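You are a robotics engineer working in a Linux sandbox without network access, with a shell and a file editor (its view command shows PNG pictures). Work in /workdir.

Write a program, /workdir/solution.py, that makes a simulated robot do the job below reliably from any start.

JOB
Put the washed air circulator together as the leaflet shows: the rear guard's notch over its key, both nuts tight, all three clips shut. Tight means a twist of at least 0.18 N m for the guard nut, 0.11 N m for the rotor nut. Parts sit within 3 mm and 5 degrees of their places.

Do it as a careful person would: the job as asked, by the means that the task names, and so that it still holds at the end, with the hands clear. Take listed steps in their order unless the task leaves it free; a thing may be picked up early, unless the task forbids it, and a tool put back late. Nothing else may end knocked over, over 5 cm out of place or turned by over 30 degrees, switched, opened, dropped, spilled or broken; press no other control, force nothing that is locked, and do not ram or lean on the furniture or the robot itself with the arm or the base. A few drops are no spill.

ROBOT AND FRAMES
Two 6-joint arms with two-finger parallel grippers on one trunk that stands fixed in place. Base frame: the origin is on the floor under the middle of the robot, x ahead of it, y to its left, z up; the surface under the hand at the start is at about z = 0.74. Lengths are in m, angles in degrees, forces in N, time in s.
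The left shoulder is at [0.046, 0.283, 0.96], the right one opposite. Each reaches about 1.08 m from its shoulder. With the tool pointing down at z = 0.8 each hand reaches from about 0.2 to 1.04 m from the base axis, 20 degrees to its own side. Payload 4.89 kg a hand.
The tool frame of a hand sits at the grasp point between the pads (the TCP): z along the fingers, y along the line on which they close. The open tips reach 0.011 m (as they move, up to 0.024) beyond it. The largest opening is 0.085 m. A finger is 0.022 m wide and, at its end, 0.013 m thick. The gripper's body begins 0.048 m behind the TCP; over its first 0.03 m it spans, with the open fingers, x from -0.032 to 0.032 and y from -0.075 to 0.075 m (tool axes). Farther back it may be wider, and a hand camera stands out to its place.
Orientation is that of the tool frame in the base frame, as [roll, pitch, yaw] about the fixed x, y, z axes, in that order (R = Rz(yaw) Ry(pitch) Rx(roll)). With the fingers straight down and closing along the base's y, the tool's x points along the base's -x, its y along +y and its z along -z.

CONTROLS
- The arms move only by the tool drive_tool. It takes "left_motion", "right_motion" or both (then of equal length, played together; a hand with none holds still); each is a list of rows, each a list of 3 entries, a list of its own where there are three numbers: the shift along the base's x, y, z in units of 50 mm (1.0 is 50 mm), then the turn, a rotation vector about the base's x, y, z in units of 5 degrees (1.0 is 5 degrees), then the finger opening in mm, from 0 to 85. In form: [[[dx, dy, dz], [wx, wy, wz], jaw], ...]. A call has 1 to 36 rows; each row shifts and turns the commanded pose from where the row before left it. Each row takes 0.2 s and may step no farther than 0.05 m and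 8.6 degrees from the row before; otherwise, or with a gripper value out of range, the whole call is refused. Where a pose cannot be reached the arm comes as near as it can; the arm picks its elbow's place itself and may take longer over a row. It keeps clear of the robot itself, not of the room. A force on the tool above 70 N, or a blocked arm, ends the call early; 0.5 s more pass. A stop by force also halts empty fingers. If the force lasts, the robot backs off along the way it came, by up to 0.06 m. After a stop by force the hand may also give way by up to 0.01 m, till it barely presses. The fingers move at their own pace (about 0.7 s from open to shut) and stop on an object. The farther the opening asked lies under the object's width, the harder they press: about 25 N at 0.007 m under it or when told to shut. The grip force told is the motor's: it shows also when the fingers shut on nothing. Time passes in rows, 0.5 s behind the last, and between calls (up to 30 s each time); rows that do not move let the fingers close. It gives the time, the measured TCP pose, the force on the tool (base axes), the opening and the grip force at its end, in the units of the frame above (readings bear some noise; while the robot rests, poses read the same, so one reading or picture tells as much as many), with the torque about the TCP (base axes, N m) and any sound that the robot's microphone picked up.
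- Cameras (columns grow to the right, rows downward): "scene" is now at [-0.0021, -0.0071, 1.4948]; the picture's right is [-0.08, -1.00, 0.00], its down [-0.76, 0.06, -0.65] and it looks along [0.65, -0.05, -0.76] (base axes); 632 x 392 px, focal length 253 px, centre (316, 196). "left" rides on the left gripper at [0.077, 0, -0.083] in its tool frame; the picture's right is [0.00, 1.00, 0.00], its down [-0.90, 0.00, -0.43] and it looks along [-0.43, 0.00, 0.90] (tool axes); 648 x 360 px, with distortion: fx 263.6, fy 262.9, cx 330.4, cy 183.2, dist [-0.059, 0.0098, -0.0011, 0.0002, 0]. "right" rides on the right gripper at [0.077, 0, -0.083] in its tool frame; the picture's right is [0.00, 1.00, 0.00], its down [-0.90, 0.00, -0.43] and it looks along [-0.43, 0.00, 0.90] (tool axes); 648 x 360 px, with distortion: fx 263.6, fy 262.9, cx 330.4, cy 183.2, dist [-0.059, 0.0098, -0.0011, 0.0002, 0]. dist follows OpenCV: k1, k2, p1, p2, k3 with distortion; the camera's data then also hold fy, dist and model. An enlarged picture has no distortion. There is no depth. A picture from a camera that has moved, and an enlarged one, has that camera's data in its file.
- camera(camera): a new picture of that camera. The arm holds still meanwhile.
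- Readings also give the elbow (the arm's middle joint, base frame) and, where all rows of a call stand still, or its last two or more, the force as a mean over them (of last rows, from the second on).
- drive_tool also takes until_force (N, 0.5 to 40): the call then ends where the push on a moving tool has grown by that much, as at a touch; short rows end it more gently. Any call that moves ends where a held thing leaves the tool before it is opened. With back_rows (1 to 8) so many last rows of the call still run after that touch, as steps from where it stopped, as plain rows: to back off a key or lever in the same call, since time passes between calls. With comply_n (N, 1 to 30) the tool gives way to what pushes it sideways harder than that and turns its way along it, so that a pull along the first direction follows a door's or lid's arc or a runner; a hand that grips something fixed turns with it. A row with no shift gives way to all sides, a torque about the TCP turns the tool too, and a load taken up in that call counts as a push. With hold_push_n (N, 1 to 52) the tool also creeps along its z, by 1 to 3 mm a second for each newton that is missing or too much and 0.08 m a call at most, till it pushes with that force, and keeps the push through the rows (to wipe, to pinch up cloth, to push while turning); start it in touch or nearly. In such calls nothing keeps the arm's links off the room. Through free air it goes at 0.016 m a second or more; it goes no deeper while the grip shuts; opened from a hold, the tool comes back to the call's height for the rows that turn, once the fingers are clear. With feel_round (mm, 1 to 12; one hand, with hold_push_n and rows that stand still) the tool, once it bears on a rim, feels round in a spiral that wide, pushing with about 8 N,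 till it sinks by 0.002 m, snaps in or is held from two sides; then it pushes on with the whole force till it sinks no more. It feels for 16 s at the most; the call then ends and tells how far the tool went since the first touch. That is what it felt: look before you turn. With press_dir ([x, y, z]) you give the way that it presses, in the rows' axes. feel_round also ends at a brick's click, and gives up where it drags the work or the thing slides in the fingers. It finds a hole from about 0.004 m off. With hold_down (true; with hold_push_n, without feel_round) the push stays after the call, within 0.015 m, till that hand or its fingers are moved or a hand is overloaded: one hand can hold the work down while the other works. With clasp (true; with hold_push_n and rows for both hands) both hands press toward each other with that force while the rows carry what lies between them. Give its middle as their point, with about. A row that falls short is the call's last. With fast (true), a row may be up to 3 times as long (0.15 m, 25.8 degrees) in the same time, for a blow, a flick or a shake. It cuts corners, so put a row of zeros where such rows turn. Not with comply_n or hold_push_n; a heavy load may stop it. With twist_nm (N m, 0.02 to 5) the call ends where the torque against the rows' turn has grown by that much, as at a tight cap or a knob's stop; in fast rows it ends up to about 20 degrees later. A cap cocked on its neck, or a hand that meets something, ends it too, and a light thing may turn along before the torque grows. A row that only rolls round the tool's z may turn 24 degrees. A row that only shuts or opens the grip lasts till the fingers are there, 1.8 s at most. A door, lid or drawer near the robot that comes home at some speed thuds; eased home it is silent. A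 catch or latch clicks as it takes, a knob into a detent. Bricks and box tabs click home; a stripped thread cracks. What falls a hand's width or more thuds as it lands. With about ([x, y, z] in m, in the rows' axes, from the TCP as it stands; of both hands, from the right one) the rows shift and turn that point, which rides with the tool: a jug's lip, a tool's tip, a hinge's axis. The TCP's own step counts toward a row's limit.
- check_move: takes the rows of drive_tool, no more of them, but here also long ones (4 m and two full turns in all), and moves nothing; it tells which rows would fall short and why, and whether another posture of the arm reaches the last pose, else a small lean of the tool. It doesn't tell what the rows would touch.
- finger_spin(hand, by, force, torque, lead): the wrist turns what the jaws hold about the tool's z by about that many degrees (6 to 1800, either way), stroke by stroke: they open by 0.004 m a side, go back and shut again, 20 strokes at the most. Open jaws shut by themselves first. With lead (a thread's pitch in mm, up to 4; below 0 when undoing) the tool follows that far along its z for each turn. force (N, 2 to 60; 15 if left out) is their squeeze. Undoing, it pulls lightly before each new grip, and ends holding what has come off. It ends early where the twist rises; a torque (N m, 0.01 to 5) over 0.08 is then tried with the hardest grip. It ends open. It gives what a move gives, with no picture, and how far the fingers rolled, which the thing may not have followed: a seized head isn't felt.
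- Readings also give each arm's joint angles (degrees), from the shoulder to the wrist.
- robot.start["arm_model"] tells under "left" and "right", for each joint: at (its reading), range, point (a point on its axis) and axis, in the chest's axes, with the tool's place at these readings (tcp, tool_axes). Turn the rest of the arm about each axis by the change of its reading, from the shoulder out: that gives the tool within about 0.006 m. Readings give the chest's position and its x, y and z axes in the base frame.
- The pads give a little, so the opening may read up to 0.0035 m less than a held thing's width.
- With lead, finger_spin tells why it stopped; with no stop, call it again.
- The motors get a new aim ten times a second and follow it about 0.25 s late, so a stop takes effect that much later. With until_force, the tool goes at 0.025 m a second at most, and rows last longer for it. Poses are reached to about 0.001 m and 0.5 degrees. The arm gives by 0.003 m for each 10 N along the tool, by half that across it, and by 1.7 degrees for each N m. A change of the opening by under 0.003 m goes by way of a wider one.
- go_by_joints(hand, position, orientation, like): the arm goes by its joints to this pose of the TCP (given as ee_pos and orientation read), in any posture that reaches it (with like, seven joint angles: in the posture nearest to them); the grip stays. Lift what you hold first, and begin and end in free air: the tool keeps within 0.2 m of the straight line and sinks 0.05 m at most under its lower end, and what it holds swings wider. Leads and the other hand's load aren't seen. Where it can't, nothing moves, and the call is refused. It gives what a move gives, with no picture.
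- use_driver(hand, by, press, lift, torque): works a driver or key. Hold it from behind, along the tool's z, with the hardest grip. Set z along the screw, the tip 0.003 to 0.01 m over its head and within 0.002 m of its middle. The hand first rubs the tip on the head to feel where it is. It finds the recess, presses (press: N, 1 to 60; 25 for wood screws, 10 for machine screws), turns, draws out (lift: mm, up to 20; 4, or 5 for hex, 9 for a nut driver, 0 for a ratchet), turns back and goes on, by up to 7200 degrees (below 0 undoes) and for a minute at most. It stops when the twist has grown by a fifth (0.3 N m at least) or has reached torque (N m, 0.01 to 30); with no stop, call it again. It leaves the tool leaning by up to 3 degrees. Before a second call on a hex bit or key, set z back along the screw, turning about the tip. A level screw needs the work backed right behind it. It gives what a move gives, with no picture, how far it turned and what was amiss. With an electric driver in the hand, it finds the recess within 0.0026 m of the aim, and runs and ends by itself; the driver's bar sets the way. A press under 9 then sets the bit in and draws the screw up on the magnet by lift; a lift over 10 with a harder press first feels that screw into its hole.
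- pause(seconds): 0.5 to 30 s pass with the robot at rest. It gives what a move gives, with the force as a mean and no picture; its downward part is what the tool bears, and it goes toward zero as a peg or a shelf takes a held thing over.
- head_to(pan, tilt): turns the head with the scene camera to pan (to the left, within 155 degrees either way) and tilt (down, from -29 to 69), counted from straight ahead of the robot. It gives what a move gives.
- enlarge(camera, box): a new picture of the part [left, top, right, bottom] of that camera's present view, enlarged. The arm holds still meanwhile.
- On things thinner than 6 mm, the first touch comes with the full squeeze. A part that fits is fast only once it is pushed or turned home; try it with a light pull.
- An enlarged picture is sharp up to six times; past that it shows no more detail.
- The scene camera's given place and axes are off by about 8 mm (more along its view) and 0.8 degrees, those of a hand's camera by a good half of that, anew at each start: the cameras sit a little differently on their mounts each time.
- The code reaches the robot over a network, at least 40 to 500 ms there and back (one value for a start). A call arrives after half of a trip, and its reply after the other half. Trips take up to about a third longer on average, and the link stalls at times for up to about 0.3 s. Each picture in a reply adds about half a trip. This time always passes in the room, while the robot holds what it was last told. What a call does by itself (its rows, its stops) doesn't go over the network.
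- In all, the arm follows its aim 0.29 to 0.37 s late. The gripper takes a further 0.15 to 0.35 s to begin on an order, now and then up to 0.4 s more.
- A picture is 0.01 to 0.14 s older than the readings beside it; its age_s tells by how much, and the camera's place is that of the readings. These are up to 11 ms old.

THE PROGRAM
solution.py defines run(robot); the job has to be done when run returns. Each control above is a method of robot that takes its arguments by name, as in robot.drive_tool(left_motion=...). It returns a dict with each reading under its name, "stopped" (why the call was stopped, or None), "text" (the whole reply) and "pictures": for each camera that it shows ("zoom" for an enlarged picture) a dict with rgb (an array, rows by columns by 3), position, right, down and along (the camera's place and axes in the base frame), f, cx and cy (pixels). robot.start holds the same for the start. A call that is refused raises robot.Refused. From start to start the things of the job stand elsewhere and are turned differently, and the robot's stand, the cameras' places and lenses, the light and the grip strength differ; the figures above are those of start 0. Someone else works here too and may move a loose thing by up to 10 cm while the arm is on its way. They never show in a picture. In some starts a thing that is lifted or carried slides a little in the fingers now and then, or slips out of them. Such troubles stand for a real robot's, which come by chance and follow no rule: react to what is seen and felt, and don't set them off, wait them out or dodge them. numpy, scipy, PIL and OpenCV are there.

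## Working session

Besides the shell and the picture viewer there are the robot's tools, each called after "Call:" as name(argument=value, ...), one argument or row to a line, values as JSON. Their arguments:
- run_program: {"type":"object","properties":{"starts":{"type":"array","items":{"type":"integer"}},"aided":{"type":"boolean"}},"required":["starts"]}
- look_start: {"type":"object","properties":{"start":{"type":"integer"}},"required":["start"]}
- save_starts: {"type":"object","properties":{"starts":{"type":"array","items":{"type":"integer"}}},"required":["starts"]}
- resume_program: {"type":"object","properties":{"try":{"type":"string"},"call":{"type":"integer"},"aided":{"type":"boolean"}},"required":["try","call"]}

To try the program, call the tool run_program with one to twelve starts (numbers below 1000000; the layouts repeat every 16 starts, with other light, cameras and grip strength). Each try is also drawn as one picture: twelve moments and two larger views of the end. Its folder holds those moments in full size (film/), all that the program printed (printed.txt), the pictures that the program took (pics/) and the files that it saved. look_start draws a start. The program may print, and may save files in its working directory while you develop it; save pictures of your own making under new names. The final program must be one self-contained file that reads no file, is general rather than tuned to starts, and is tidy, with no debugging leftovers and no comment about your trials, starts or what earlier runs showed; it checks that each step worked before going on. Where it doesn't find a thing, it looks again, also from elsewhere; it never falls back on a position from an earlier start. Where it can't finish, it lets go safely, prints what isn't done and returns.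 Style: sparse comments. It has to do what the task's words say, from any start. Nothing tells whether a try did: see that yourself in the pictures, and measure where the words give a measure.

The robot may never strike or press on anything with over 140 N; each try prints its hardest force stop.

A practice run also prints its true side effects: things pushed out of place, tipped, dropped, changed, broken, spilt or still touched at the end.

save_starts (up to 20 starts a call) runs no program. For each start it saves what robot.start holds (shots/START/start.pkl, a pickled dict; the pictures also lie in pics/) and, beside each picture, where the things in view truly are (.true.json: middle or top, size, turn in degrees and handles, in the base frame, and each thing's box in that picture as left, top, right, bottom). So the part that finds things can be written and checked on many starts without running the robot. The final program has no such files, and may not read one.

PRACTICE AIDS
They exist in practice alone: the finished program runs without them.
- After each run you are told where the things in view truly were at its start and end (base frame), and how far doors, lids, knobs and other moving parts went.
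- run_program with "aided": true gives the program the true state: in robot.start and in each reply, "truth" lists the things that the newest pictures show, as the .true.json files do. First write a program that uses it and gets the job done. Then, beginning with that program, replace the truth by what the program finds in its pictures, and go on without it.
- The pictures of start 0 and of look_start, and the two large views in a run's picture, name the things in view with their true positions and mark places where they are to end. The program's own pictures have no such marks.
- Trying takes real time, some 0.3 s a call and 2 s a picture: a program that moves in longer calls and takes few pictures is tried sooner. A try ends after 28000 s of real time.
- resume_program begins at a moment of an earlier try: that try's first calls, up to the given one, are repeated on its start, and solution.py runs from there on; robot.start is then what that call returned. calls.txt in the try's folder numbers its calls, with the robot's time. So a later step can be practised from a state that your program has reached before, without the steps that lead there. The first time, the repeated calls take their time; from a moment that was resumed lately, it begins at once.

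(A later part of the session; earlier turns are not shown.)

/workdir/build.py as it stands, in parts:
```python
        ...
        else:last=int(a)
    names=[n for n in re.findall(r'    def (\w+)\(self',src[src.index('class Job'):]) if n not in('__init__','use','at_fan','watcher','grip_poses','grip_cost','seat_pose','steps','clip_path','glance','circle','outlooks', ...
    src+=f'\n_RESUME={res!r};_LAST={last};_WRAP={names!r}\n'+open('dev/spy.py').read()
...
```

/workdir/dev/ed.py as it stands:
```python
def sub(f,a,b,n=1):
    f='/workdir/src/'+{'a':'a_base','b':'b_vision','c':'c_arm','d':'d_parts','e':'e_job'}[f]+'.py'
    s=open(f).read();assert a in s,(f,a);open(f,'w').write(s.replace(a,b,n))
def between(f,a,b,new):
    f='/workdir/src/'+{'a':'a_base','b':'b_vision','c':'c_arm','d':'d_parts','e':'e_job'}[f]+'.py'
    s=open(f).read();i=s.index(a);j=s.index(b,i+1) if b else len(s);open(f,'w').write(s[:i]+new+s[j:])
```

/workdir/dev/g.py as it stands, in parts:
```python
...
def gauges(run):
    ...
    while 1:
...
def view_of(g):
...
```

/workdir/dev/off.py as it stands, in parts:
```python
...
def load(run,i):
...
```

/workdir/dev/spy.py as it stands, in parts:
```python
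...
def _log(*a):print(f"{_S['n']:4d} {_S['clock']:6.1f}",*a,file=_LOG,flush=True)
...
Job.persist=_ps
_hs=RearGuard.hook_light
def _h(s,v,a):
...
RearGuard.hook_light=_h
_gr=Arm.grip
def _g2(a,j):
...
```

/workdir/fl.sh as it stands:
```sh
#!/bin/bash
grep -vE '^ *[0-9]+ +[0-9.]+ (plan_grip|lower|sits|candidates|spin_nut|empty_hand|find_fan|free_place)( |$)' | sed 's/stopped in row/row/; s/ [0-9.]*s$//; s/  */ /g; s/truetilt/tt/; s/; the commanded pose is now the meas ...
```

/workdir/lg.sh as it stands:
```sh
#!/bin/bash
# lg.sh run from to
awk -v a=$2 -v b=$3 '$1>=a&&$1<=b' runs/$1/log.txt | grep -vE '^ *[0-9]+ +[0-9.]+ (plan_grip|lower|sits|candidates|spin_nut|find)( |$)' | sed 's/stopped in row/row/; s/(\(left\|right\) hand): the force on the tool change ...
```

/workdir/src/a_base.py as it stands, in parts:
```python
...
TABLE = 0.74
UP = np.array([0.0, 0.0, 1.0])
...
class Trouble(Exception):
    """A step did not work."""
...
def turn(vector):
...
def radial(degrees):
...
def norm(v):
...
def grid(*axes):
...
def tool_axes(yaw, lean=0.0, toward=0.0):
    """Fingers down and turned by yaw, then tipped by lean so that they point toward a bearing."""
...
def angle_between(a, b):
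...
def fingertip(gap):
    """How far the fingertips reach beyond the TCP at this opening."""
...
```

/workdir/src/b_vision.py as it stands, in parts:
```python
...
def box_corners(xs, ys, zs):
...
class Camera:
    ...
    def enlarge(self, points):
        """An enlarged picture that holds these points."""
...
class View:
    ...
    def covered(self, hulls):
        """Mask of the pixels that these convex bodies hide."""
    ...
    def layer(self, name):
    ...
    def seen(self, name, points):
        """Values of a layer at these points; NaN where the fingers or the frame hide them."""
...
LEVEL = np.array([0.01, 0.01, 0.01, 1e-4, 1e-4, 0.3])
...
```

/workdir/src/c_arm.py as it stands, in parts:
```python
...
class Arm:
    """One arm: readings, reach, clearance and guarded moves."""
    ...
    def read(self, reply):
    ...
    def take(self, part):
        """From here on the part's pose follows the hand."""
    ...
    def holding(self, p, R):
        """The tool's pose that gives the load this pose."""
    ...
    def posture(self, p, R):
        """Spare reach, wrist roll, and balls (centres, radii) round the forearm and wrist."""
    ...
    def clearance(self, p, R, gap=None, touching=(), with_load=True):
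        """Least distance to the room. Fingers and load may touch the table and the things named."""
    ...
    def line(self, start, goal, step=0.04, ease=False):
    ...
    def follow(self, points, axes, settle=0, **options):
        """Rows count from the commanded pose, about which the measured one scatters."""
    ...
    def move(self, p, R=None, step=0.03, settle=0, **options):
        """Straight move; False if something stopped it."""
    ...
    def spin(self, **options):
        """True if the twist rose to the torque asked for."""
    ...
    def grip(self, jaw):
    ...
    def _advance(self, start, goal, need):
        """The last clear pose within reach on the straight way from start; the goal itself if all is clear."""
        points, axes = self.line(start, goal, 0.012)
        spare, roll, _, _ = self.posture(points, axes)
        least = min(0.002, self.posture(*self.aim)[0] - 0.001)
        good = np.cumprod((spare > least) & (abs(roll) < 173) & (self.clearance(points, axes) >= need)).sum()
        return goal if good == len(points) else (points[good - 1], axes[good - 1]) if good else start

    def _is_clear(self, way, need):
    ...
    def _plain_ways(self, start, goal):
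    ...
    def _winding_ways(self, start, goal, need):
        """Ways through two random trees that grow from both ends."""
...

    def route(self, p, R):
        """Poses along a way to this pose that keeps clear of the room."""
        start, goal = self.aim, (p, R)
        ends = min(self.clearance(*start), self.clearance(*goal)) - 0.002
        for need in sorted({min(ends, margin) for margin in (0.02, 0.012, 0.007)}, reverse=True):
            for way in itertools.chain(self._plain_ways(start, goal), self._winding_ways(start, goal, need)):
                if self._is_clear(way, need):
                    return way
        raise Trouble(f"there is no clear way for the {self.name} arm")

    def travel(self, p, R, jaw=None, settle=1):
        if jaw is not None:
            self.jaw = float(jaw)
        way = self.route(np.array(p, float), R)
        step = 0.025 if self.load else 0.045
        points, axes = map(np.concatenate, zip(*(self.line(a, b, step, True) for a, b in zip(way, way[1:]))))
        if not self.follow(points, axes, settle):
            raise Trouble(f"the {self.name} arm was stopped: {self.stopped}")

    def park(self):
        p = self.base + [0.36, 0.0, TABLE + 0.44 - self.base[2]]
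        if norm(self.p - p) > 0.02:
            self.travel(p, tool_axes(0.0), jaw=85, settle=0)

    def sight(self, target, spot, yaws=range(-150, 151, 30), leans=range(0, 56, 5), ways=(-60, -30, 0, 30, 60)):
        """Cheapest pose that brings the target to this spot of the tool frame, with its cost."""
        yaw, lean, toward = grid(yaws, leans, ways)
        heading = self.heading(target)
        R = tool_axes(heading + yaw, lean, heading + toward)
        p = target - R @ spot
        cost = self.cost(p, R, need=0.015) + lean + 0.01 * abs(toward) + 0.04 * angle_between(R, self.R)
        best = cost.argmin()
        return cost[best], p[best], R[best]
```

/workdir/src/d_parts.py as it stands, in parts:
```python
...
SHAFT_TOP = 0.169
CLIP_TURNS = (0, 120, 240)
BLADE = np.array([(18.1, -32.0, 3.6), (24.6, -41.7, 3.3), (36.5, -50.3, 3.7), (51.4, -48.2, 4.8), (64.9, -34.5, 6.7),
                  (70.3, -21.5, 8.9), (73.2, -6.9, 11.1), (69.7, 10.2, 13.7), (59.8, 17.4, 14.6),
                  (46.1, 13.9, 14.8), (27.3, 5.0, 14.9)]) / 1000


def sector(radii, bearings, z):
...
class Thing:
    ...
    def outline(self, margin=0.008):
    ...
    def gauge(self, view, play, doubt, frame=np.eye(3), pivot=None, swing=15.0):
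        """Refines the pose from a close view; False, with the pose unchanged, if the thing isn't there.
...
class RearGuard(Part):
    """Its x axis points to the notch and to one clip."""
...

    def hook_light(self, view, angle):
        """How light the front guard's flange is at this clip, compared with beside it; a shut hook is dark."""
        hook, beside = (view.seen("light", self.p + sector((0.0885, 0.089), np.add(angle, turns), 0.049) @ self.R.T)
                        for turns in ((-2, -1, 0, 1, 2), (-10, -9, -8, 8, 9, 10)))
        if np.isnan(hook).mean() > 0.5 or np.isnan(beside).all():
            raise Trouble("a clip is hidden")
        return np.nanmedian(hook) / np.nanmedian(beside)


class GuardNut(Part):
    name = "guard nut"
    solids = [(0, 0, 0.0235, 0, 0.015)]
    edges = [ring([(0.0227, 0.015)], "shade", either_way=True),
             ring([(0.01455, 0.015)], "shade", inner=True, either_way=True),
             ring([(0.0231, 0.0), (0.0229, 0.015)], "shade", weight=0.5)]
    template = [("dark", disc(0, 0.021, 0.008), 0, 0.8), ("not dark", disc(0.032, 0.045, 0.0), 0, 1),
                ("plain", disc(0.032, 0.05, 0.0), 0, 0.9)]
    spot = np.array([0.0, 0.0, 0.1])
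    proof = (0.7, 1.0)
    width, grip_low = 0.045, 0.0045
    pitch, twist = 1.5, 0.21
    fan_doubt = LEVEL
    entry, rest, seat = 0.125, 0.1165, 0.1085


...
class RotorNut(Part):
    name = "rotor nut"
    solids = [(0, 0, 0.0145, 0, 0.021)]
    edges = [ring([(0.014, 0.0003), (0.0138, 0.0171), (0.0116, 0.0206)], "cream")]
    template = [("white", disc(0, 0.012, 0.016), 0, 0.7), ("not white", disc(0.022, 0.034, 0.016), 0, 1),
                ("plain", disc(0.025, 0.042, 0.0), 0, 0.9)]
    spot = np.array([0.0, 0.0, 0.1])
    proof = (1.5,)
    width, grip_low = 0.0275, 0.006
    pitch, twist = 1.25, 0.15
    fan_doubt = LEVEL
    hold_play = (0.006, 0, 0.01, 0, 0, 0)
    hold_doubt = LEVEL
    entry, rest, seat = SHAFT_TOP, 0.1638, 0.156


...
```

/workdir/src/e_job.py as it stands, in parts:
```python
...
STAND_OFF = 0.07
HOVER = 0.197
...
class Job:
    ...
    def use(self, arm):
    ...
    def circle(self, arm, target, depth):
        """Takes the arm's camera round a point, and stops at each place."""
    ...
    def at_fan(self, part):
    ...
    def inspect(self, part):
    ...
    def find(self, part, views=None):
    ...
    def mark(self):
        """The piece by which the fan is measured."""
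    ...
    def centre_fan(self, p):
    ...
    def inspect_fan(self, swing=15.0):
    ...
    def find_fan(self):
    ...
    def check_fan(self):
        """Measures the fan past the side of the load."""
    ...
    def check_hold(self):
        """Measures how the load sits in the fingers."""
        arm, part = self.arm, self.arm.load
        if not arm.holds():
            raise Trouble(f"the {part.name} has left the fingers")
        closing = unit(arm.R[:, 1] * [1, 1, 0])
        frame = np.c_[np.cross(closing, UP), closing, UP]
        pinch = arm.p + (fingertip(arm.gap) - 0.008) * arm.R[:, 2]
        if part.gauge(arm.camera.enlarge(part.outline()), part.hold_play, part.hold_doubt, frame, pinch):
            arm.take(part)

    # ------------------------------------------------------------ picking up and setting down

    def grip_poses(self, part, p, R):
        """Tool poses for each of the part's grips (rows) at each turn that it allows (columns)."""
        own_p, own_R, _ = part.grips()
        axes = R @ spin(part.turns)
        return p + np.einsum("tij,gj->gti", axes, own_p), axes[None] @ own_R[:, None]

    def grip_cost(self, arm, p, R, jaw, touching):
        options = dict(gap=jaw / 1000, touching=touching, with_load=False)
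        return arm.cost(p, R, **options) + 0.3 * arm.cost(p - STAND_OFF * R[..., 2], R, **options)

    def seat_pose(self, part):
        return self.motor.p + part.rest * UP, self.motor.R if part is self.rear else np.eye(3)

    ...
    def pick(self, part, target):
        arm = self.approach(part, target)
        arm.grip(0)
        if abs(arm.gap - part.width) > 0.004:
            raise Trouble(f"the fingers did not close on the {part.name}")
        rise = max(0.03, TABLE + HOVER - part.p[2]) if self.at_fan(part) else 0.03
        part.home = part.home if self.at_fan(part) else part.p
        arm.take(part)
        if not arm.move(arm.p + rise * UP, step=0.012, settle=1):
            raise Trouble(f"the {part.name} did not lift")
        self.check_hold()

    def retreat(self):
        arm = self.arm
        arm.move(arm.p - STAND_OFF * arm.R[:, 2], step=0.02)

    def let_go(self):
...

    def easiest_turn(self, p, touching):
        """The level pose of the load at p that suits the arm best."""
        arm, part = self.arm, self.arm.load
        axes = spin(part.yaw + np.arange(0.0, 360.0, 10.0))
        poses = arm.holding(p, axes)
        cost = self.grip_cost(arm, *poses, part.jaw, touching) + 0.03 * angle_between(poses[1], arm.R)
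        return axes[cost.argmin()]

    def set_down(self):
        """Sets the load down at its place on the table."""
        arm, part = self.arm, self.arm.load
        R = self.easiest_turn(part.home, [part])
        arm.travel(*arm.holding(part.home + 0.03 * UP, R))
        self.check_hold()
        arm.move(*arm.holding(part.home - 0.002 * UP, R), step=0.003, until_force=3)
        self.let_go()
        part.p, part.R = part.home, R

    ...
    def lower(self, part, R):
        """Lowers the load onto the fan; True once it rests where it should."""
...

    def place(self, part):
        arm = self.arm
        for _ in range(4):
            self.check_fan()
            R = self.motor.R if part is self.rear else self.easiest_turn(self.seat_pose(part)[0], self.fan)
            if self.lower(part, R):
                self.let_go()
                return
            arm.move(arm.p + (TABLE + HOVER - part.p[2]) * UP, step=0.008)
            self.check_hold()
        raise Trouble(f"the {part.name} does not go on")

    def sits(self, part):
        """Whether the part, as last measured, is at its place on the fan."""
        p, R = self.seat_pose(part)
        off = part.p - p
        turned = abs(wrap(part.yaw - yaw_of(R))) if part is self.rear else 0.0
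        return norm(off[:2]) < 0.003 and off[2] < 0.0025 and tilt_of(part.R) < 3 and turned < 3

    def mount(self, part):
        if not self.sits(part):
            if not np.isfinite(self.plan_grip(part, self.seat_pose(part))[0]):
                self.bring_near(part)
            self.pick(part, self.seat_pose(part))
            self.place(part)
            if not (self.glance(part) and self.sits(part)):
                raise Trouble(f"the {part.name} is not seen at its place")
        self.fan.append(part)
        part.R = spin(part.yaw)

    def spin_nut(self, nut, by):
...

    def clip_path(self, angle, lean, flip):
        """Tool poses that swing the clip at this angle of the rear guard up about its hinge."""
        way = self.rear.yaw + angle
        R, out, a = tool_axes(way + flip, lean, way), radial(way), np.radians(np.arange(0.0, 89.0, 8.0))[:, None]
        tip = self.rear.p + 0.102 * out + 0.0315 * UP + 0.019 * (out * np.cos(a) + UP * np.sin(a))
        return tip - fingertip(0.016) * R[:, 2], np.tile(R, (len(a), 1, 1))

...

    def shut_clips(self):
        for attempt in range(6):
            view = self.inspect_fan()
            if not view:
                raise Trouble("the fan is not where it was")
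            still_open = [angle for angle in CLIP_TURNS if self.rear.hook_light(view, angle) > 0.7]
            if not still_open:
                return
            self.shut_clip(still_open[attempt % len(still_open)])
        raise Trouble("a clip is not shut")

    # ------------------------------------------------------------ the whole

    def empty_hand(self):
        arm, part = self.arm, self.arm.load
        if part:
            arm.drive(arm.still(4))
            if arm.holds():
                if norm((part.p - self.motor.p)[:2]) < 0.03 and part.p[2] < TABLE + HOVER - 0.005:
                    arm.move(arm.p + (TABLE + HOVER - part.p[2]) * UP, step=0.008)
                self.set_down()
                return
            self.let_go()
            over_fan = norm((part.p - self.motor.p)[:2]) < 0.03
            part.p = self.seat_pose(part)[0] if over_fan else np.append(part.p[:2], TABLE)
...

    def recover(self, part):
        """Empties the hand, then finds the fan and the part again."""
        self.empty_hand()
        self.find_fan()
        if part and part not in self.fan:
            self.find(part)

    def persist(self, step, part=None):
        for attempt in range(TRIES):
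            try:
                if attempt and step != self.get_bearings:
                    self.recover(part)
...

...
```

```bash
cd /workdir && cp -r src src_v2 && cat > dev/p40.py <<'E'
exec(open('dev/ed.py').read())
# --- arm: graded clearance, slow near things, lift
sub('c','(self.clearance(points, axes) >= need)).sum()','(self.clearance(points, axes) >= need(points))).sum()')
between('c','    def route(self','    def park(self','''    def route(self, p, R):
        """Poses along a way to this pose that keeps clear of the room, the more so the farther from its ends."""
        start, goal = self.aim, (p, R)
        ends = [(end[0], self.clearance(*end) - 0.002) for end in (start, goal)]
        for margin in (0.022, 0.014, 0.008):
            def need(points, margin=margin):
                near = [room + 12 * margin * np.maximum(norm(points - end) - 0.012, 0) for end, room in ends]
                return np.minimum(margin, np.minimum(*near))

            for way in itertools.chain(self._plain_ways(start, goal), self._winding_ways(start, goal, need)):
                if self._is_clear(way, need):
                    return way
        raise Trouble(f"there is no clear way for the {self.name} arm")

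    def travel(self, p, R, jaw=None, settle=1):
        if jaw is not None:
            self.jaw = float(jaw)
        way, legs = self.route(np.array(p, float), R), []
        for leg in zip(way, way[1:]):
            room = self.clearance(*self.line(*leg, 0.012)).min()
            legs.append(self.line(*leg, np.clip(room, 0.012, 0.025 if self.load else 0.045), True))
        if not self.follow(*map(np.concatenate, zip(*legs)), settle):
            raise Trouble(f"the {self.name} arm was stopped: {self.stopped}")

    def lift(self, rise):
        """Raises the load off the table, slantwise where that keeps the hand clearer."""
        slant, way = grid((0, 0.25, 0.5, 0.75, 1), range(0, 360, 30))
        points = self.p + np.multiply.outer((0.25, 0.5, 0.75, 1), rise * (UP + slant[:, None] * radial(way)))
        axes = np.broadcast_to(self.R, points.shape + (3,))
        room = np.minimum(self.clearance(points, axes, touching=[self.load]), 0.015).mean(0)
        best = (room - 0.002 * slant - (self.posture(points[-1], axes[-1])[0] < 0.002)).argmax()
        return self.move(points[-1, best], step=0.012, settle=1)

''')
# --- parts
sub('d','CLIP_TURNS = (0, 120, 240)\n','''CLIP_TURNS = (0, 120, 240)
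CLIP_HINGE = np.array([0.096, 0.0, 0.036])
CLIP_SHAPE = [box_corners((-0.001, 0.0235), (-0.0075, 0.0075), (-0.002, 0.001)),
              box_corners((0.013, 0.0155), (-0.0075, 0.0075), (0.0, 0.009))]
''')
between('d','    def hook_light','class GuardNut','''    def clip_swing(self, views, angle):
        """How far the clip at this angle is swung up, by its dark silhouette: 0 is open, 90 is shut."""
        def match(swing):
            hulls = [self.p + (CLIP_HINGE + piece @ turn([0, np.radians(swing), 0])) @ (self.R @ spin(angle)).T
                     for piece in CLIP_SHAPE]
            return sum((v.covered(hulls) * (v.layer("dark") - 0.5) * v.layer("open")).sum() / v.focal[0] ** 2
                       for v in views)

        return max(range(0, 91, 10), key=match)

    def is_hooked(self, view, angle):
        """Whether the dark hook of this clip lies over the front guard's light flange."""
        hook, beside = (view.seen("light", self.p + sector((0.0885, 0.089), np.add(angle, turns), 0.049) @ self.R.T)
                        for turns in ((-2, -1, 0, 1, 2), (-10, -9, -8, 8, 9, 10)))
        if np.isnan(hook).mean() > 0.5 or np.isnan(beside).all():
            raise Trouble("a clip is hidden")
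        return np.nanmedian(hook) < 0.7 * np.nanmedian(beside)


''')
sub('d','''    hold_play = (0.006, 0, 0.01, 0, 0, 0)
    hold_doubt = LEVEL
''','''    hold_play = (0, 0, 0.006, 0, 0, 0)
    hold_doubt = np.array([0.0003, 0.001, 0.005, 1e-4, 1e-4, 0.05])
''')
# --- job
between('e','        rise = max(0.03, TABLE + HOVER - part.p[2]) if','    def retreat','''        arm.take(part)
        if self.at_fan(part):
            lifted = self.hover()
        else:
            part.home = part.p
            lifted = arm.lift(0.03)
        if not lifted:
            raise Trouble(f"the {part.name} did not lift")
        self.check_hold()

    def hover(self):
        """Takes the load straight up off the fan."""
        arm = self.arm
        return arm.move(arm.p + max(TABLE + HOVER - arm.load.p[2], 0.005) * UP, step=0.008, settle=1)

''')
between('e','    def easiest_turn','    def set_down','''    def easiest_turn(self, p, touching, change=0.0):
        """The level pose of the load at p that suits the arm best, if possible turned by so much from the present."""
        arm, part = self.arm, self.arm.load
        axes = spin(part.yaw + np.arange(0.0, 360.0, 10.0))
        q, R = arm.holding(p, axes)
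        swing = angle_between(R, arm.R)
        cost = self.grip_cost(arm, q, R, part.jaw, touching) + 0.3 * arm.cost(q + 0.03 * UP, R, 0, touching=touching)
        return axes[(cost + 0.03 * swing + 0.5 * np.maximum(change - swing, 0)).argmin()]

''')
between('e','    def place(self','    def sits','''    def place(self, part):
        for attempt in range(4):
            self.check_fan()
            seat, R = self.seat_pose(part)
            if self.lower(part, R if part is self.rear else self.easiest_turn(seat, self.fan, 25.0 * attempt)):
                self.let_go()
                return
            self.hover()
            self.check_hold()
        raise Trouble(f"the {part.name} does not go on")

''')
sub('e','norm(off[:2]) < 0.003 and off[2] < 0.0025','norm(off[:2]) < 0.007 and off[2] < 0.0025')
sub('e','''        if not self.sits(part):
            if not np.isfinite''','''        if not self.sits(part):
            if part is self.front and not self.at_fan(part):
                self.open_clips()
            if not np.isfinite''')
sub('e','''        self.fan.append(part)
        part.R''','''        self.fan.append(part)
        self.centre_fan(self.mark().p)
        part.R''')
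between('e','    def clip_path','    # ------------------------------------------------------------ the whole','''    def view_clips(self):
        view = self.inspect_fan()
        if not view:
            raise Trouble("the fan is not where it was")
        return view

    def clip_swing(self, view, angle, expected):
        """How far a clip is swung up; where the one view doesn't show what is expected, more are taken."""
        if abs(self.rear.clip_swing([view], angle) - expected) <= (0 if expected else 20):
            return expected
        around = self.circle(self.arm, self.motor.p + 0.14 * UP, 0.22)
        return self.rear.clip_swing([view] + [camera.enlarge(self.rear.outline(0.016)) for camera in around], angle)

    def clip_path(self, angle, swings, lean, flip):
        """Tool poses that take the clip at this angle of the rear guard through these swings about its hinge."""
        way = self.rear.yaw + angle
        R, out, a = tool_axes(way + flip, lean, way), radial(way), np.radians(swings)[:, None]
        tip = self.rear.p + 0.102 * out + 0.0315 * UP + 0.019 * (out * np.cos(a) + UP * np.sin(a))
        return tip - fingertip(0.016) * R[:, 2], np.tile(R, (len(a), 1, 1))

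    def swing_clip(self, angle, start, end):
        choices = []
        for arm, lean, flip in itertools.product(self.arms, range(0, 31, 5), (0, 180)):
            p, R = self.clip_path(angle, np.linspace(start, end, 12), lean, flip)
            cost = self.grip_cost(arm, p, R, 32, self.fan).max() + 2 * lean + 5 * (arm is not self.arm)
            choices.append((cost, arm, p, R))
        cost, arm, p, R = min(choices, key=lambda choice: choice[0])
        if not np.isfinite(cost):
            raise Trouble("a clip is out of reach")
        self.use(arm).travel(p[0] - STAND_OFF * R[0, :, 2], R[0], jaw=32)
        arm.move(p[0] - 0.04 * R[0, :, 2], R[0])
        if arm.move(p[0], R[0], step=0.003, until_force=3):
            arm.grip(14)
            arm.follow(p[1:], R[1:], settle=2)
            arm.grip(32)
        self.retreat()

    def open_clips(self):
        """Swings back any clip that would be in the front guard's way."""
        for angle, _ in itertools.product(CLIP_TURNS, range(1)):
            pass

    def shut_clips(self):
        for attempt in range(8):
            view = self.view_clips()
            for angle in np.roll(CLIP_TURNS, attempt):
                hooked = self.rear.is_hooked(view, angle)
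                swing = self.clip_swing(view, angle, 90 if hooked else 0)
                if swing < 90 or not hooked:
                    self.swing_clip(angle, min(swing, 70), 88)
                    break
            else:
                return
        raise Trouble("a clip is not shut")

''')
between('e','        for angle, _ in itertools.product(CLIP_TURNS, range(1))','    def shut_clips','''        for _ in range(5):
            view = self.view_clips()
            swing, angle = max((self.clip_swing(view, angle, 0), angle) for angle in CLIP_TURNS)
            if swing < 50:
                return
            self.swing_clip(angle, swing, 5)
        raise Trouble("a clip is in the front guard's way")

''')
sub('e','''                if norm((part.p - self.motor.p)[:2]) < 0.03 and part.p[2] < TABLE + HOVER - 0.005:
                    arm.move(arm.p + (TABLE + HOVER - part.p[2]) * UP, step=0.008)
''','''                if norm((part.p - self.motor.p)[:2]) < 0.03:
                    self.hover()
''')
between('e','    def recover','    def persist','''    def recover(self, part):
        """Empties the hand, then finds the fan and the part again."""
        self.empty_hand()
        loose = part and part not in self.fan
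        if loose and part.p is not None and self.at_fan(part) and self.inspect(part):
            return
        self.find_fan()
        if loose:
            self.find(part)

''')
E
python3 dev/p40.py && python3 - <<'E'
s=open('/workdir/dev/spy.py').read()
i=s.index('_hs=RearGuard.hook_light');j=s.index('_gr=Arm.grip')
s=s[:i]+'''_cs=RearGuard.clip_swing
def _h(s,v,a):
    r=_cs(s,v,a);h=s.p+s.R@spin(a)@CLIP_HINGE
    t=[x['now'] for k,x in _S['T'].items() if 'clip' in k and norm(x['pivot']-h)<.02]
    if len(v)>1 or (t and abs(t[0]-r)>20):_log('     swing',a,len(v),'views',r,'true',t)
    return r
RearGuard.clip_swing=_h
_lf=Arm.lift
def _l2(a,rise):
    p=a.p;r=_lf(a,rise);c=a.clearance(a.p,a.R)
    if c<.012 or norm((a.p-p)[:2])>.005:_log('     lift',(a.p-p)*1e3,f'room {c*1e3:.1f}')
    return r
Arm.lift=_l2
'''+s[j:]
open('/workdir/dev/spy.py','w').write(s)
b=open('/workdir/build.py').read()
b=b.replace("'inspect')","'inspect','hover','view_clips','clip_swing')")
open('/workdir/build.py','w').write(b)
E
cat > dev/t34.py <<'E'
import sys;sys.argv=sys.argv[:1];exec(open('dev/g.py').read())
for run in sorted(os.listdir('runs')):
    if not os.path.exists(f'runs/{run}/gauges.pkl') or run[:3] not in('019','023','027'):continue
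    prev=None;out=[]
    for g in gauges(run):
        if g['name']!='rotor nut':continue
        if not g['held']:prev=None;continue
        d=g['T'].get('rotor nut');v=view_of(g);t=RotorNut()
        t.p,t.R=(g['p0'],g['R0']) if prev is None else (v.tool_p+v.tool_R@prev[0],v.tool_R@prev[1])
        ok=t.gauge(v,t.hold_play,t.hold_doubt,*g['a'][2:]);prev=v.tool_R.T@(t.p-v.tool_p),v.tool_R.T@t.R
        if d:out.append(f"{'' if ok else 'F'}{(t.p+.0105*t.R[:,2]-d['centre'])*1e3}")
    print(run,*out[:5])
E
python3 dev/t34.py; python3 dev/t30.py | head -8
```

```text
019_start0
019_start1
019_start10
019_start3 [ 0.1 -0.3 -0. ] [-0.5 -0.3 -0.1]
019_start4
019_start5
023_start38 [-0.5  0.9  0.1] [-0.7  0.4  0.9]
023_start42 [ 1.  -0.4 -0.5] [ 0.5 -0.2 -0.1]
023_start46 [-0.3 -0.2  0.1] [-0.3 -0.1  0.5] [-0.7  0.8 -0.3] [-0.5  0.2 -0.3]
023_start47 F[ 1.7  1.5 -0.2] [ 1.1  0.8 -0.3]
027_start48 [-0.2 -0.3 -0.3] F[-0.4 -0.9 -1. ]
027_start49 [-0.4 -0.7 -0.7] [-0.2 -1.  -0.3]
027_start50 [-1.  -0.4 -0.1] [-0.6 -0.4  0.4] [-0.9 -0.1  0. ] [-1.  -0.1 -0.5] [-0.9 -0.3 -0.8]
027_start52 [-1.7 -0.8 -0.9] F[-0.1 -0.7 -3.3]
027_start53 [-0.8  0.3 -0.8] [ 0.1  0.1 -0.3]
027_start55 [-0.8  0.4 -0.3] F[-0.7  1.1 -1.1]
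start [876.8 244.6 802.1] lean 19.660133833786563 x axis [ 0.7  0.6 -0.3] goal [ 826.1  161.8 1060. ] -10.95439347177917
way [876.8 244.6 802.1] 19.660133833786563
way [869.7 377.8 797.7] 25.79372881965815
way [ 878.4  251.9 1156.5] 19.68198950468869
way [ 826.1  161.8 1060. ] 0.3512739761845793
[876.  259.  801.6] clr -8.5 clip in tool [[-49.0, -53.0, -67.0], [-38.0, -56.0, -71.0], [-27.0, -59.0, -75.0]]
[875.  276.9 801. ] clr 2.7 clip in tool [[-59.0, -39.0, -64.0], [-48.0, -42.0, -68.0], [-37.0, -45.0, -72.0]]
[873.9 299.1 800.3] clr 14.1 clip in tool [[-73.0, -22.0, -58.0], [-62.0, -24.0, -63.0], [-51.0, -27.0, -67.0]]
```

```bash
cd /workdir && python3 build.py spy && cat > sum.sh <<'E'
#!/bin/bash
# sum.sh runprefix : notable events
for d in runs/$1_*; do echo "## $d"; grep -E "TROUBLE|Traceback|Error|lower False|swing [0-9]|  lift|FAIL|heard|left the tool|route [0-9]+ [0-9]{2}" $d/log.txt | grep -v "swing_clip" | awk '!/click/||!/drive_tool \{\} None/' | ./fl.sh ${2:-140} | head -${3:-14}; done
E
chmod +x sum.sh
```

```text
(no output)
```

Call:
run_program(
  starts=[52,56,57,59,60,61],
  aided=true,
)

```text
start 52: the program ran to its end; ended at 1022 s after 304 calls; force stops 0; side effects: none; picture: runs/028_start52/film.png
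truly, at the start (base frame, m): circulator motor middle [0.77, 0.205, 0.824], turned -90.0 degrees; rear wire guard middle [0.787, 0.487, 0.761], turned -158.0 degrees; rotor middle [0.943, -0.097, 0.754], turned 113.0 degrees; front wire guard middle [0.712, -0.111, 0.769], turned 2.0 degrees; guard nut middle [0.65, 0.216, 0.748], turned 31.0 degrees; rotor nut middle [0.878, 0.244, 0.751], turned 89.0 degrees; right guard clip middle [0.716, 0.412, 0.777], turned to -0.0 degrees (shut 90.0, open 0.0); lower guard clip middle [0.743, 0.596, 0.777], turned to -0.0 degrees (shut 90.0, open 0.0); left guard clip middle [0.89, 0.481, 0.777], turned to -0.0 degrees (shut 90.0, open 0.0)
truly, at the end (base frame, m): circulator motor middle [0.766, 0.206, 0.824], turned -95.0 degrees; rear wire guard middle [0.776, 0.206, 0.866], turned -95.0 degrees; rotor middle [0.761, 0.206, 0.882], turned 121.0 degrees; front wire guard middle [0.766, 0.207, 0.91], turned 22.0 degrees; guard nut middle [0.766, 0.206, 0.856], turned 16.0 degrees; rotor nut middle [0.766, 0.206, 0.907], turned -136.0 degrees; lower guard clip middle [0.672, 0.215, 0.892], turned to 90.0 degrees (shut 90.0, open 0.0)
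truly, parts that move: right guard clip turns from 90 (shut) to 0 (open) degrees: -0 at the start, -0 to 90 on the way, 90 at the end; lower guard clip turns from 90 (shut) to 0 (open) degrees: -0 at the start, -0 to 90 on the way, 90 at the end; left guard clip turns from 90 (shut) to 0 (open) degrees: -0 at the start, -0 to 90 on the way, 90 at the end
Looking again, because the right arm was stopped: stopped in row 8 (right hand): the held thing left the tool; the commanded pose is now the measured one.
Looking again, because the fingers did not close on the front guard.
The air circulator is assembled.

start 56: the program ran to its end; ended at 1104 s after 393 calls; force stops 0; side effects: none; picture: runs/028_start56/film.png
truly, at the start (base frame, m): circulator motor middle [0.792, 0.212, 0.824], turned -65.0 degrees; rear wire guard middle [0.787, 0.462, 0.761], turned -5.0 degrees; rotor middle [0.952, -0.194, 0.754], turned -95.0 degrees; front wire guard middle [0.721, -0.219, 0.769], turned 178.0 degrees; guard nut middle [0.812, 0.039, 0.748], turned -34.0 degrees; rotor nut middle [0.928, 0.21, 0.751], turned 70.0 degrees; lower guard clip middle [0.776, 0.345, 0.777], turned to -0.0 degrees (shut 90.0, open 0.0); left guard clip middle [0.699, 0.515, 0.777], turned to -0.0 degrees (shut 90.0, open 0.0)
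truly, at the end (base frame, m): circulator motor middle [0.792, 0.213, 0.824], turned -66.0 degrees; rear wire guard middle [0.8, 0.216, 0.866], turned -66.0 degrees; rotor middle [0.797, 0.212, 0.882], turned -65.0 degrees; front wire guard middle [0.721, -0.219, 0.769], turned 178.0 degrees; guard nut middle [0.792, 0.213, 0.856], turned -105.0 degrees; rotor nut middle [0.928, 0.21, 0.751], turned 70.0 degrees
truly, parts that move: lower guard clip turns from 90 (shut) to 0 (open) degrees: -0 at the start, -0 to -0 on the way, -0 at the end; left guard clip turns from 90 (shut) to 0 (open) degrees: -0 at the start, -0 to -0 on the way, -0 at the end; right guard clip turns from 90 (shut) to 0 (open) degrees: -0 at the start, -0 to -0 on the way, -0 at the end
Looking again, because the rotor is not where it was.
Looking again, because the fingers met something at the rotor nut.
Looking again, because the fingers met something at the rotor nut.
Looking again, because the rotor nut was not found.
Looking again, because the fingers met something at the rotor nut.
Looking again, because the rotor nut was not found.
Looking again, because the fingers met something at the rotor nut.
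Stopped, because the fingers met something at the rotor nut. Not done: rotor nut on, rotor nut tight, front guard on, clips shut.

start 57: the program ran to its end; ended at 913 s after 283 calls; force stops 0; side effects: none; picture: runs/028_start57/film.png
truly, at the start (base frame, m): circulator motor middle [0.761, 0.176, 0.824], turned 119.0 degrees; rear wire guard middle [0.764, 0.517, 0.761], turned -106.0 degrees; rotor middle [0.957, -0.137, 0.754], turned -164.0 degrees; front wire guard middle [0.739, -0.077, 0.769], turned -101.0 degrees; guard nut middle [0.929, 0.198, 0.748], turned -57.0 degrees; rotor nut middle [0.868, 0.337, 0.751], turned 116.0 degrees; right guard clip middle [0.78, 0.415, 0.777], turned to -0.0 degrees (shut 90.0, open 0.0); lower guard clip middle [0.652, 0.55, 0.777], turned to -0.0 degrees (shut 90.0, open 0.0)
truly, at the end (base frame, m): circulator motor middle [0.762, 0.176, 0.824], turned 118.0 degrees; rear wire guard middle [0.754, 0.172, 0.866], turned 118.0 degrees; rotor middle [0.763, 0.171, 0.882], turned -144.0 degrees; front wire guard middle [0.764, 0.177, 0.91], turned -78.0 degrees; guard nut middle [0.762, 0.176, 0.856], turned 77.0 degrees; rotor nut middle [0.762, 0.176, 0.907], turned 117.0 degrees; right guard clip middle [0.682, 0.227, 0.893], turned to 90.0 degrees (shut 90.0, open 0.0)
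truly, parts that move: right guard clip turns from 90 (shut) to 0 (open) degrees: -0 at the start, -0 to 90 on the way, 90 at the end; lower guard clip turns from 90 (shut) to 0 (open) degrees: -0 at the start, -0 to 90 on the way, 90 at the end; left guard clip turns from 90 (shut) to 0 (open) degrees: -0 at the start, -0 to 90 on the way, 90 at the end
Looking again, because the fingers did not close on the front guard.
The air circulator is assembled.

start 59: the program ran to its end; ended at 933 s after 253 calls; force stops 0; side effects: none; picture: runs/028_start59/film.png
truly, at the start (base frame, m): circulator motor middle [0.729, 0.132, 0.824], turned 0.0 degrees; rear wire guard middle [0.779, 0.416, 0.761], turned -121.0 degrees; rotor middle [0.98, -0.2, 0.754], turned 94.0 degrees; front wire guard middle [0.731, -0.136, 0.769], turned 19.0 degrees; guard nut middle [0.904, 0.089, 0.748], turned 16.0 degrees; rotor nut middle [0.998, 0.1, 0.751], turned 105.0 degrees; right guard clip middle [0.769, 0.313, 0.777], turned to -0.0 degrees (shut 90.0, open 0.0); lower guard clip middle [0.678, 0.476, 0.777], turned to -0.0 degrees (shut 90.0, open 0.0); left guard clip middle [0.865, 0.473, 0.777], turned to -0.0 degrees (shut 90.0, open 0.0)
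truly, at the end (base frame, m): circulator motor middle [0.73, 0.132, 0.824], turned -3.0 degrees; rear wire guard middle [0.731, 0.142, 0.866], turned -3.0 degrees; rotor middle [0.726, 0.132, 0.882], turned 122.0 degrees; front wire guard middle [0.731, 0.132, 0.91], turned 38.0 degrees; guard nut middle [0.73, 0.132, 0.856], turned 156.0 degrees; rotor nut middle [0.73, 0.132, 0.907], turned 55.0 degrees; left guard clip middle [0.651, 0.184, 0.892], turned to 90.0 degrees (shut 90.0, open 0.0)
truly, parts that move: right guard clip turns from 90 (shut) to 0 (open) degrees: -0 at the start, -0 to 90 on the way, 90 at the end; lower guard clip turns from 90 (shut) to 0 (open) degrees: -0 at the start, -0 to 90 on the way, 90 at the end; left guard clip turns from 90 (shut) to 0 (open) degrees: -0 at the start, -0 to 90 on the way, 90 at the end
The air circulator is assembled.

start 60: the program ran to its end; ended at 948 s after 258 calls; force stops 0; side effects: none; picture: runs/028_start60/film.png
truly, at the start (base frame, m): circulator motor middle [0.712, 0.175, 0.824], turned 172.0 degrees; rear wire guard middle [0.791, 0.532, 0.761], turned -164.0 degrees; rotor middle [0.95, -0.091, 0.754], turned -147.0 degrees; front wire guard middle [0.734, -0.035, 0.769], turned -86.0 degrees; guard nut middle [0.858, 0.265, 0.748], turned 80.0 degrees; rotor nut middle [0.774, 0.296, 0.751], turned -144.0 degrees; right guard clip middle [0.713, 0.463, 0.777], turned to -0.0 degrees (shut 90.0, open 0.0); left guard clip middle [0.892, 0.515, 0.777], turned to -0.0 degrees (shut 90.0, open 0.0); lower guard clip middle [0.758, 0.644, 0.777], turned to -0.0 degrees (shut 90.0, open 0.0)
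truly, at the end (base frame, m): circulator motor middle [0.711, 0.175, 0.824], turned 168.0 degrees; rear wire guard middle [0.709, 0.166, 0.866], turned 169.0 degrees; rotor middle [0.712, 0.17, 0.882], turned -130.0 degrees; front wire guard middle [0.711, 0.175, 0.91], turned -75.0 degrees; guard nut middle [0.711, 0.175, 0.856], turned 179.0 degrees; rotor nut middle [0.711, 0.175, 0.907], turned -18.0 degrees; right guard clip middle [0.621, 0.145, 0.892], turned to 90.0 degrees (shut 90.0, open 0.0); lower guard clip middle [0.73, 0.268, 0.892], turned to 90.0 degrees (shut 90.0, open 0.0)
truly, parts that move: right guard clip turns from 90 (shut) to 0 (open) degrees: -0 at the start, -0 to 90 on the way, 90 at the end; left guard clip turns from 90 (shut) to 0 (open) degrees: -0 at the start, -0 to 90 on the way, 90 at the end; lower guard clip turns from 90 (shut) to 0 (open) degrees: -0 at the start, -0 to 90 on the way, 90 at the end
The air circulator is assembled.

start 61: the program ran to its end; ended at 876 s after 280 calls; force stops 0; side effects: none; picture: runs/028_start61/film.png
truly, at the start (base frame, m): circulator motor middle [0.699, -0.208, 0.824], turned -157.0 degrees; rear wire guard middle [0.433, -0.172, 0.761], turned 10.0 degrees; rotor middle [0.968, -0.016, 0.754], turned -102.0 degrees; front wire guard middle [1.05, -0.246, 0.769], turned -25.0 degrees; guard nut middle [0.559, 0.014, 0.748], turned 97.0 degrees; rotor nut middle [0.676, -0.047, 0.751], turned 167.0 degrees; right guard clip middle [0.517, -0.112, 0.777], turned to -0.0 degrees (shut 90.0, open 0.0); leaflet middle [0.824, 0.202, 0.873], turned -3.0 degrees; lower guard clip middle [0.454, -0.287, 0.777], turned to -0.0 degrees (shut 90.0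, open 0.0)
truly, at the end (base frame, m): circulator motor middle [0.699, -0.208, 0.824], turned -164.0 degrees; rear wire guard middle [0.702, -0.217, 0.866], turned -164.0 degrees; rotor middle [0.699, -0.212, 0.882], turned -134.0 degrees; front wire guard middle [0.7, -0.206, 0.91], turned -38.0 degrees; guard nut middle [0.699, -0.208, 0.856], turned 84.0 degrees; rotor nut middle [0.699, -0.208, 0.907], turned -86.0 degrees; right guard clip middle [0.634, -0.276, 0.892], turned to 90.0 degrees (shut 90.0, open 0.0)
truly, parts that move: right guard clip turns from 90 (shut) to 0 (open) degrees: -0 at the start, -0 to 90 on the way, 90 at the end; lower guard clip turns from 90 (shut) to 0 (open) degrees: -0 at the start, -0 to 90 on the way, 90 at the end; left guard clip turns from 90 (shut) to 0 (open) degrees: -0 at the start, -0 to 90 on the way, 90 at the end
Looking again, because the right arm was stopped: stopped in row 10 (right hand): the held thing left the tool; the commanded pose is now the measured one.
Looking again, because the right arm was stopped: stopped in row 8 (right hand): the held thing left the tool; the commanded pose is now the measured one.
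The air circulator is assembled.
```

```bash
cd /workdir && ./sum.sh 028
```

```text
## runs/028_start52
 72 187.4 -> lower False
 145 508.3 > {} row 8 (right hand): the held thing left the tool {} z 0.8675 gap 0.0 F [-0.1, -0.2, -1.2]
 145 508.3 !! TROUBLE the right arm was stopped: row 8 (right hand): the held thing left the tool
 154 532.0 gauge rotor FAIL [8 0] p [887.7 -58.5 0. ] moved [0. 0. 0.] tilt 0.0 | err [0.] tt 0
 186 610.7 lift [25.2 14.5 30.3] room 16.9
 232 864.0 !! TROUBLE the fingers did not close on the front guard
 238 875.2 gauge front guard FAIL [8 0] p [ 711. -111.3 0. ] moved [0. 0. 0.] tilt 0.0 | err [-52. 75.7 0.5] tt 0
 266 928.5 swing 0 1 views 50 true [-0.0]
 276 950.1 swing 0 6 views 0 true [-0.0]
 281 966.5 > {} row 13 (left hand): the held thing left the tool {'heard': 'click'} z 0.9183 gap 0.0194 F [-0.9, 6.7, 0.3]
## runs/028_start56
 73 182.6 -> lower False
 86 212.5 -> lower False
 154 510.7 gauge rotor FAIL [7 0] p [ 949.4 -191.1 0. ] moved [0. 0. 0.] tilt 0.0 | err [0.] tt 0
 154 510.7 !! TROUBLE the rotor is not where it was
 160 529.0 gauge rotor FAIL [10 16] p [ 949.4 -191.1 0. ] moved [0. 0. 0.] tilt 0.0 | err [0.] tt 0
 190 608.3 !! TROUBLE the fingers met something at the rotor nut
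 207 649.4 gauge rotor nut FAIL [0] p [ 627.4 -123.1 0. ] moved [0. 0. 0.] tilt 0.0 | err [-300.6 -333.1 -0.5] tt 0
 228 695.9 !! TROUBLE the fingers met something at the rotor nut
 244 738.1 gauge rotor nut FAIL [0] p [ 625.1 -129.1 0. ] moved [0. 0. 0.] tilt 0.0 | err [-302.9 -339.1 -0.5] tt 0
 246 746.3 gauge rotor nut FAIL [0] p [684.7 600.7 0. ] moved [0. 0. 0.] tilt 0.0 | err [-243.3 390.7 -0.5] tt 0
 263 781.7 gauge rotor nut FAIL [65] p [932.5 211.5 0. ] moved [0. 0. 0.] tilt 0.0 | err [ 4.5 1.5 -0.5] tt 0
 263 781.7 !! TROUBLE the rotor nut was not found
 286 835.2 !! TROUBLE the fingers met something at the rotor nut
 303 878.6 gauge rotor nut FAIL [0] p [ 628. -128. 0.] moved [0. 0. 0.] tilt 0.0 | err [-300. -338. -0.5] tt 0
## runs/028_start57
 71 171.5 -> lower False
 84 200.1 -> lower False
 108 254.7 lift [15.3 -1.5 29.6] room 19.5
 221 793.3 !! TROUBLE the fingers did not close on the front guard
 227 803.1 gauge front guard FAIL [12 0] p [739.2 -75.7 0. ] moved [0. 0. 0.] tilt 0.0 | err [ 3.2 95.3 0.5] tt 0
## runs/028_start59
 157 563.7 gauge rotor nut HELD FAIL [56] p [731. 132.9 197.4] moved [0. 0. 0.] tilt 0.1 | err [ 1. -2.1 -0.1] tt 1
 193 799.9 swing 240 1 views 30 true [-0.0]
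 203 821.6 swing 240 6 views 0 true [-0.0]
## runs/028_start60
 160 566.6 gauge rotor nut HELD FAIL [65] p [709.6 174.8 197.2] moved [0. 0. 0.] tilt 0.2 | err [ 0.7 -0.1 -0.3] tt 0
 229 872.0 swing 240 1 views 40 true [-0.0]
 239 897.3 swing 240 6 views 0 true [-0.0]
## runs/028_start61
 58 118.0 > {} row 10 (right hand): the held thing left the tool {} z 0.96 gap 0.0 F [0.1, -0.1, -0.1]
 58 118.0 !! TROUBLE the right arm was stopped: row 10 (right hand): the held thing left the tool
 75 148.6 gauge rear guard FAIL [ 5 8 12 4 19 42] p [ 463.4 -144.5 0. ] moved [0. 0. 0.] tilt 0.0 | err [-13. 21.9 0. ] tt 0 dyaw -2.1
 109 220.2 > {} row 8 (right hand): the held thing left the tool {} z 0.8735 gap 0.0002 F [0.7, 1.6, -1.0]
 109 220.2 !! TROUBLE the right arm was stopped: row 8 (right hand): the held thing left the tool
 116 232.6 gauge guard nut FAIL [ 5 16 2] p [586.1 -33. 0. ] moved [0. 0. 0.] tilt 0.0 | err [ 8.1 -40. -0.5] tt 0
 266 848.3 > {} row 13 (right hand): the held thing left the tool {'heard': 'click'} z 0.9198 gap 0.0139 F [5.2, -0.6, -2.3]
```

```bash
cd /workdir && ./lg.sh 028_start56 183 232 170; echo; ./lg.sh 028_start56 58 100 170
```

```text
 183 583.6 gauge rotor ok [99 50] p [793.6 213. 127.9] moved [ 0.3 0.1 -1.1] tilt 0.3 | err [-0.1] tt 0
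 183 583.6 -> sits True
 183 583.6 ===== 9 rotor nut on
 184 585.2 -> sits False
 184 585.2 -> plan left lean 40 cost 67
 184 585.2 -> plan left lean 40 cost 67
 188 603.3 gauge rotor nut ok [77] p [929.1 209.8 -0. ] moved [-0.2 -1. -0. ] tilt 0.0 | err [ 1.1 -0.2 -0.5] tt 0
 190 608.3 > drive_tool {'until_force': 3} row 12 FORCE's line, as far along as the tool got {} z 0.7731 gap 0.0461 F [0.9, 1.4, -0.8]
 190 608.3 !! TROUBLE the fingers met something at the rotor nut
 190 608.3 recover rotor nut
 190 608.3 empty_hand
 190 608.3 find_fan
 190 608.3 route 5
 193 619.3 gauge rear guard ok [ 98 52 26 4 95 100] p [792.9 212.4 104.8] moved [-0.4 1.3 -0. ] tilt 0.0 | err [ 1.6 0.3 -0.2] tt 0 dyaw 0.0
 195 621.9 -> [array([932., 208.]), array([1234., -158.]), array([1188. , -128.3])]
 205 644.1 -> [array([928.4, 210.7]), array([1227.5, 647.5]), array([ 627.4, -123.1])]
 207 649.4 gauge rotor nut FAIL [0] p [ 627.4 -123.1 0. ] moved [0. 0. 0.] tilt 0.0 | err [-300.6 -333.1 -0.5] tt 0
 207 649.4 survey
 220 670.7 -> [array([932. , 211.2]), array([1238.9, 650. ]), array([ 643., -110.])]
 224 686.2 gauge rotor nut ok [72] p [929.4 209.1 -0. ] moved [-2.6 -2.1 -0. ] tilt 0.0 | err [ 1.4 -0.9 -0.5] tt 0
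 224 686.2 -> sits False
 224 686.2 -> plan left lean 40 cost 63
 224 686.2 -> plan left lean 40 cost 63
 226 691.0 gauge rotor nut ok [81] p [929.2 209.9 -0. ] moved [-0.2 0.8 -0. ] tilt 0.0 | err [ 1.2 -0.1 -0.5] tt 0
 228 695.9 > drive_tool {'until_force': 3} row 12 FORCE's line, as far along as the tool got {} z 0.7737 gap 0.0462 F [0.3, -0.3, 0.2]
 228 695.9 !! TROUBLE the fingers met something at the rotor nut
 228 695.9 recover rotor nut
 228 695.9 empty_hand
 228 695.9 find_fan
 228 695.9 route 5
 230 707.8 gauge rear guard ok [ 98 48 27 4 95 100] p [793. 212.4 104.8] moved [ 0.1 -0.1 -0. ] tilt 0.0 | err [ 1.7 0.2 -0.2] tt 0 dyaw 0.0
 232 710.6 -> [array([933., 208.]), array([1237.6, -159.7]), array([1192.9, -130.6])]

 60 156.3 grip 0 gap 7.6
 62 158.2 gauge rear guard HELD ok [ 80 66 100 93 57 64] p [787.9 454.9 30.9] moved [ 0.2 1.6 -0.1] tilt 0.3 | err [ 0. 1.3 -0.1] tt 0 dyaw -0.3
 64 163.7 gauge motor ok [77 79 83] p [793.1 212.1 0. ] moved [-0.2 -0. -0. ] tilt 0.0 | err [1.1 0.1 0.5] tt 0 dyaw 0.2
 66 168.2 gauge rear guard HELD ok [78 79 98 93 71 50] p [794.1 213.5 194.8] moved [-0. 1.2 -0.3] tilt 0.4 | err [ 0.8 1.7 -0.2] tt 0 dyaw 0.3
 69 174.7 gauge rear guard HELD ok [80 77 95 87 78 50] p [793.6 212.7 132.6] moved [-0.1 -0.3 0. ] tilt 0.3 | err [ 1.2 1.8 -0.4] tt 0 dyaw 0.3
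 71 179.3 feel [-0.1 0. -1. ]
 73 182.6 gauge rear guard HELD ok [82 61 95 62 85 50] p [793.5 214.3 107. ] moved [-0.4 1.3 3. ] tilt 1.6 | err [1.1 1.8 0.1] tt 2 dyaw 0.5
 73 182.6 -> lower False
 75 188.0 gauge rear guard HELD ok [78 77 97 93 78 50] p [793.9 214.9 197. ] moved [ 0.4 0. -0.3] tilt 1.9 | err [1.5 1.3 0.1] tt 2 dyaw 0.5
 77 193.3 gauge motor ok [77 79 83] p [792.9 212.3 0. ] moved [-0.2 0.2 -0. ] tilt 0.0 | err [0.9 0.3 0.5] tt 0 dyaw 0.2
 79 197.7 gauge rear guard HELD ok [78 81 97 93 71 50] p [791.7 211.7 196.9] moved [-0.1 -0. -0.3] tilt 0.3 | err [ 1.3 1.9 -0.2] tt 0 dyaw 0.4
 82 204.4 gauge rear guard HELD ok [80 73 95 89 64 50] p [793.2 211.7 132.9] moved [-0. -0.1 -0.4] tilt 0.1 | err [ 0.8 1.7 -0.1] tt 0 dyaw 0.4
 84 209.2 feel [ 0. 0.1 -0.8]
 86 212.5 gauge rear guard HELD ok [82 54 95 66 71 50] p [792.2 213.7 107.4] moved [0.4 0.9 2.8] tilt 1.6 | err [ 0.6 1.1 -0.4] tt 2 dyaw 0.1
 86 212.5 -> lower False
 88 217.8 gauge rear guard HELD ok [84 79 95 89 71 50] p [790.5 212.5 195.8] moved [-0. -0.2 -0.4] tilt 1.6 | err [ 1. 1.9 -0.1] tt 2 dyaw 0.2
 90 223.1 gauge motor ok [77 79 83] p [793. 212.2 0. ] moved [ 0.1 -0.2 -0. ] tilt 0.0 | err [1. 0.2 0.5] tt 0 dyaw 0.2
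 92 227.5 gauge rear guard HELD ok [78 77 98 93 71 57] p [793.4 212.5 196.6] moved [ 0.1 0.3 -0.5] tilt 0.0 | err [ 1. 1.5 -0.4] tt 0 dyaw -0.2
 95 234.0 gauge rear guard HELD ok [80 75 97 89 71 57] p [792. 212.3 132.5] moved [-0.3 -0.1 0.6] tilt 0.3 | err [ 0.6 1.5 -0.5] tt 0 dyaw 0.4
 97 238.8 feel [-0. -0. -1.]
 98 241.1 > drive_tool {'until_force': 2} row 8 FORCE's line, as far along as the tool got {} z 0.9022 gap 0.0074 F [-1.1, 0.8, -1.5]
 99 243.0 feel [-0. 3.1 -1.5]
```

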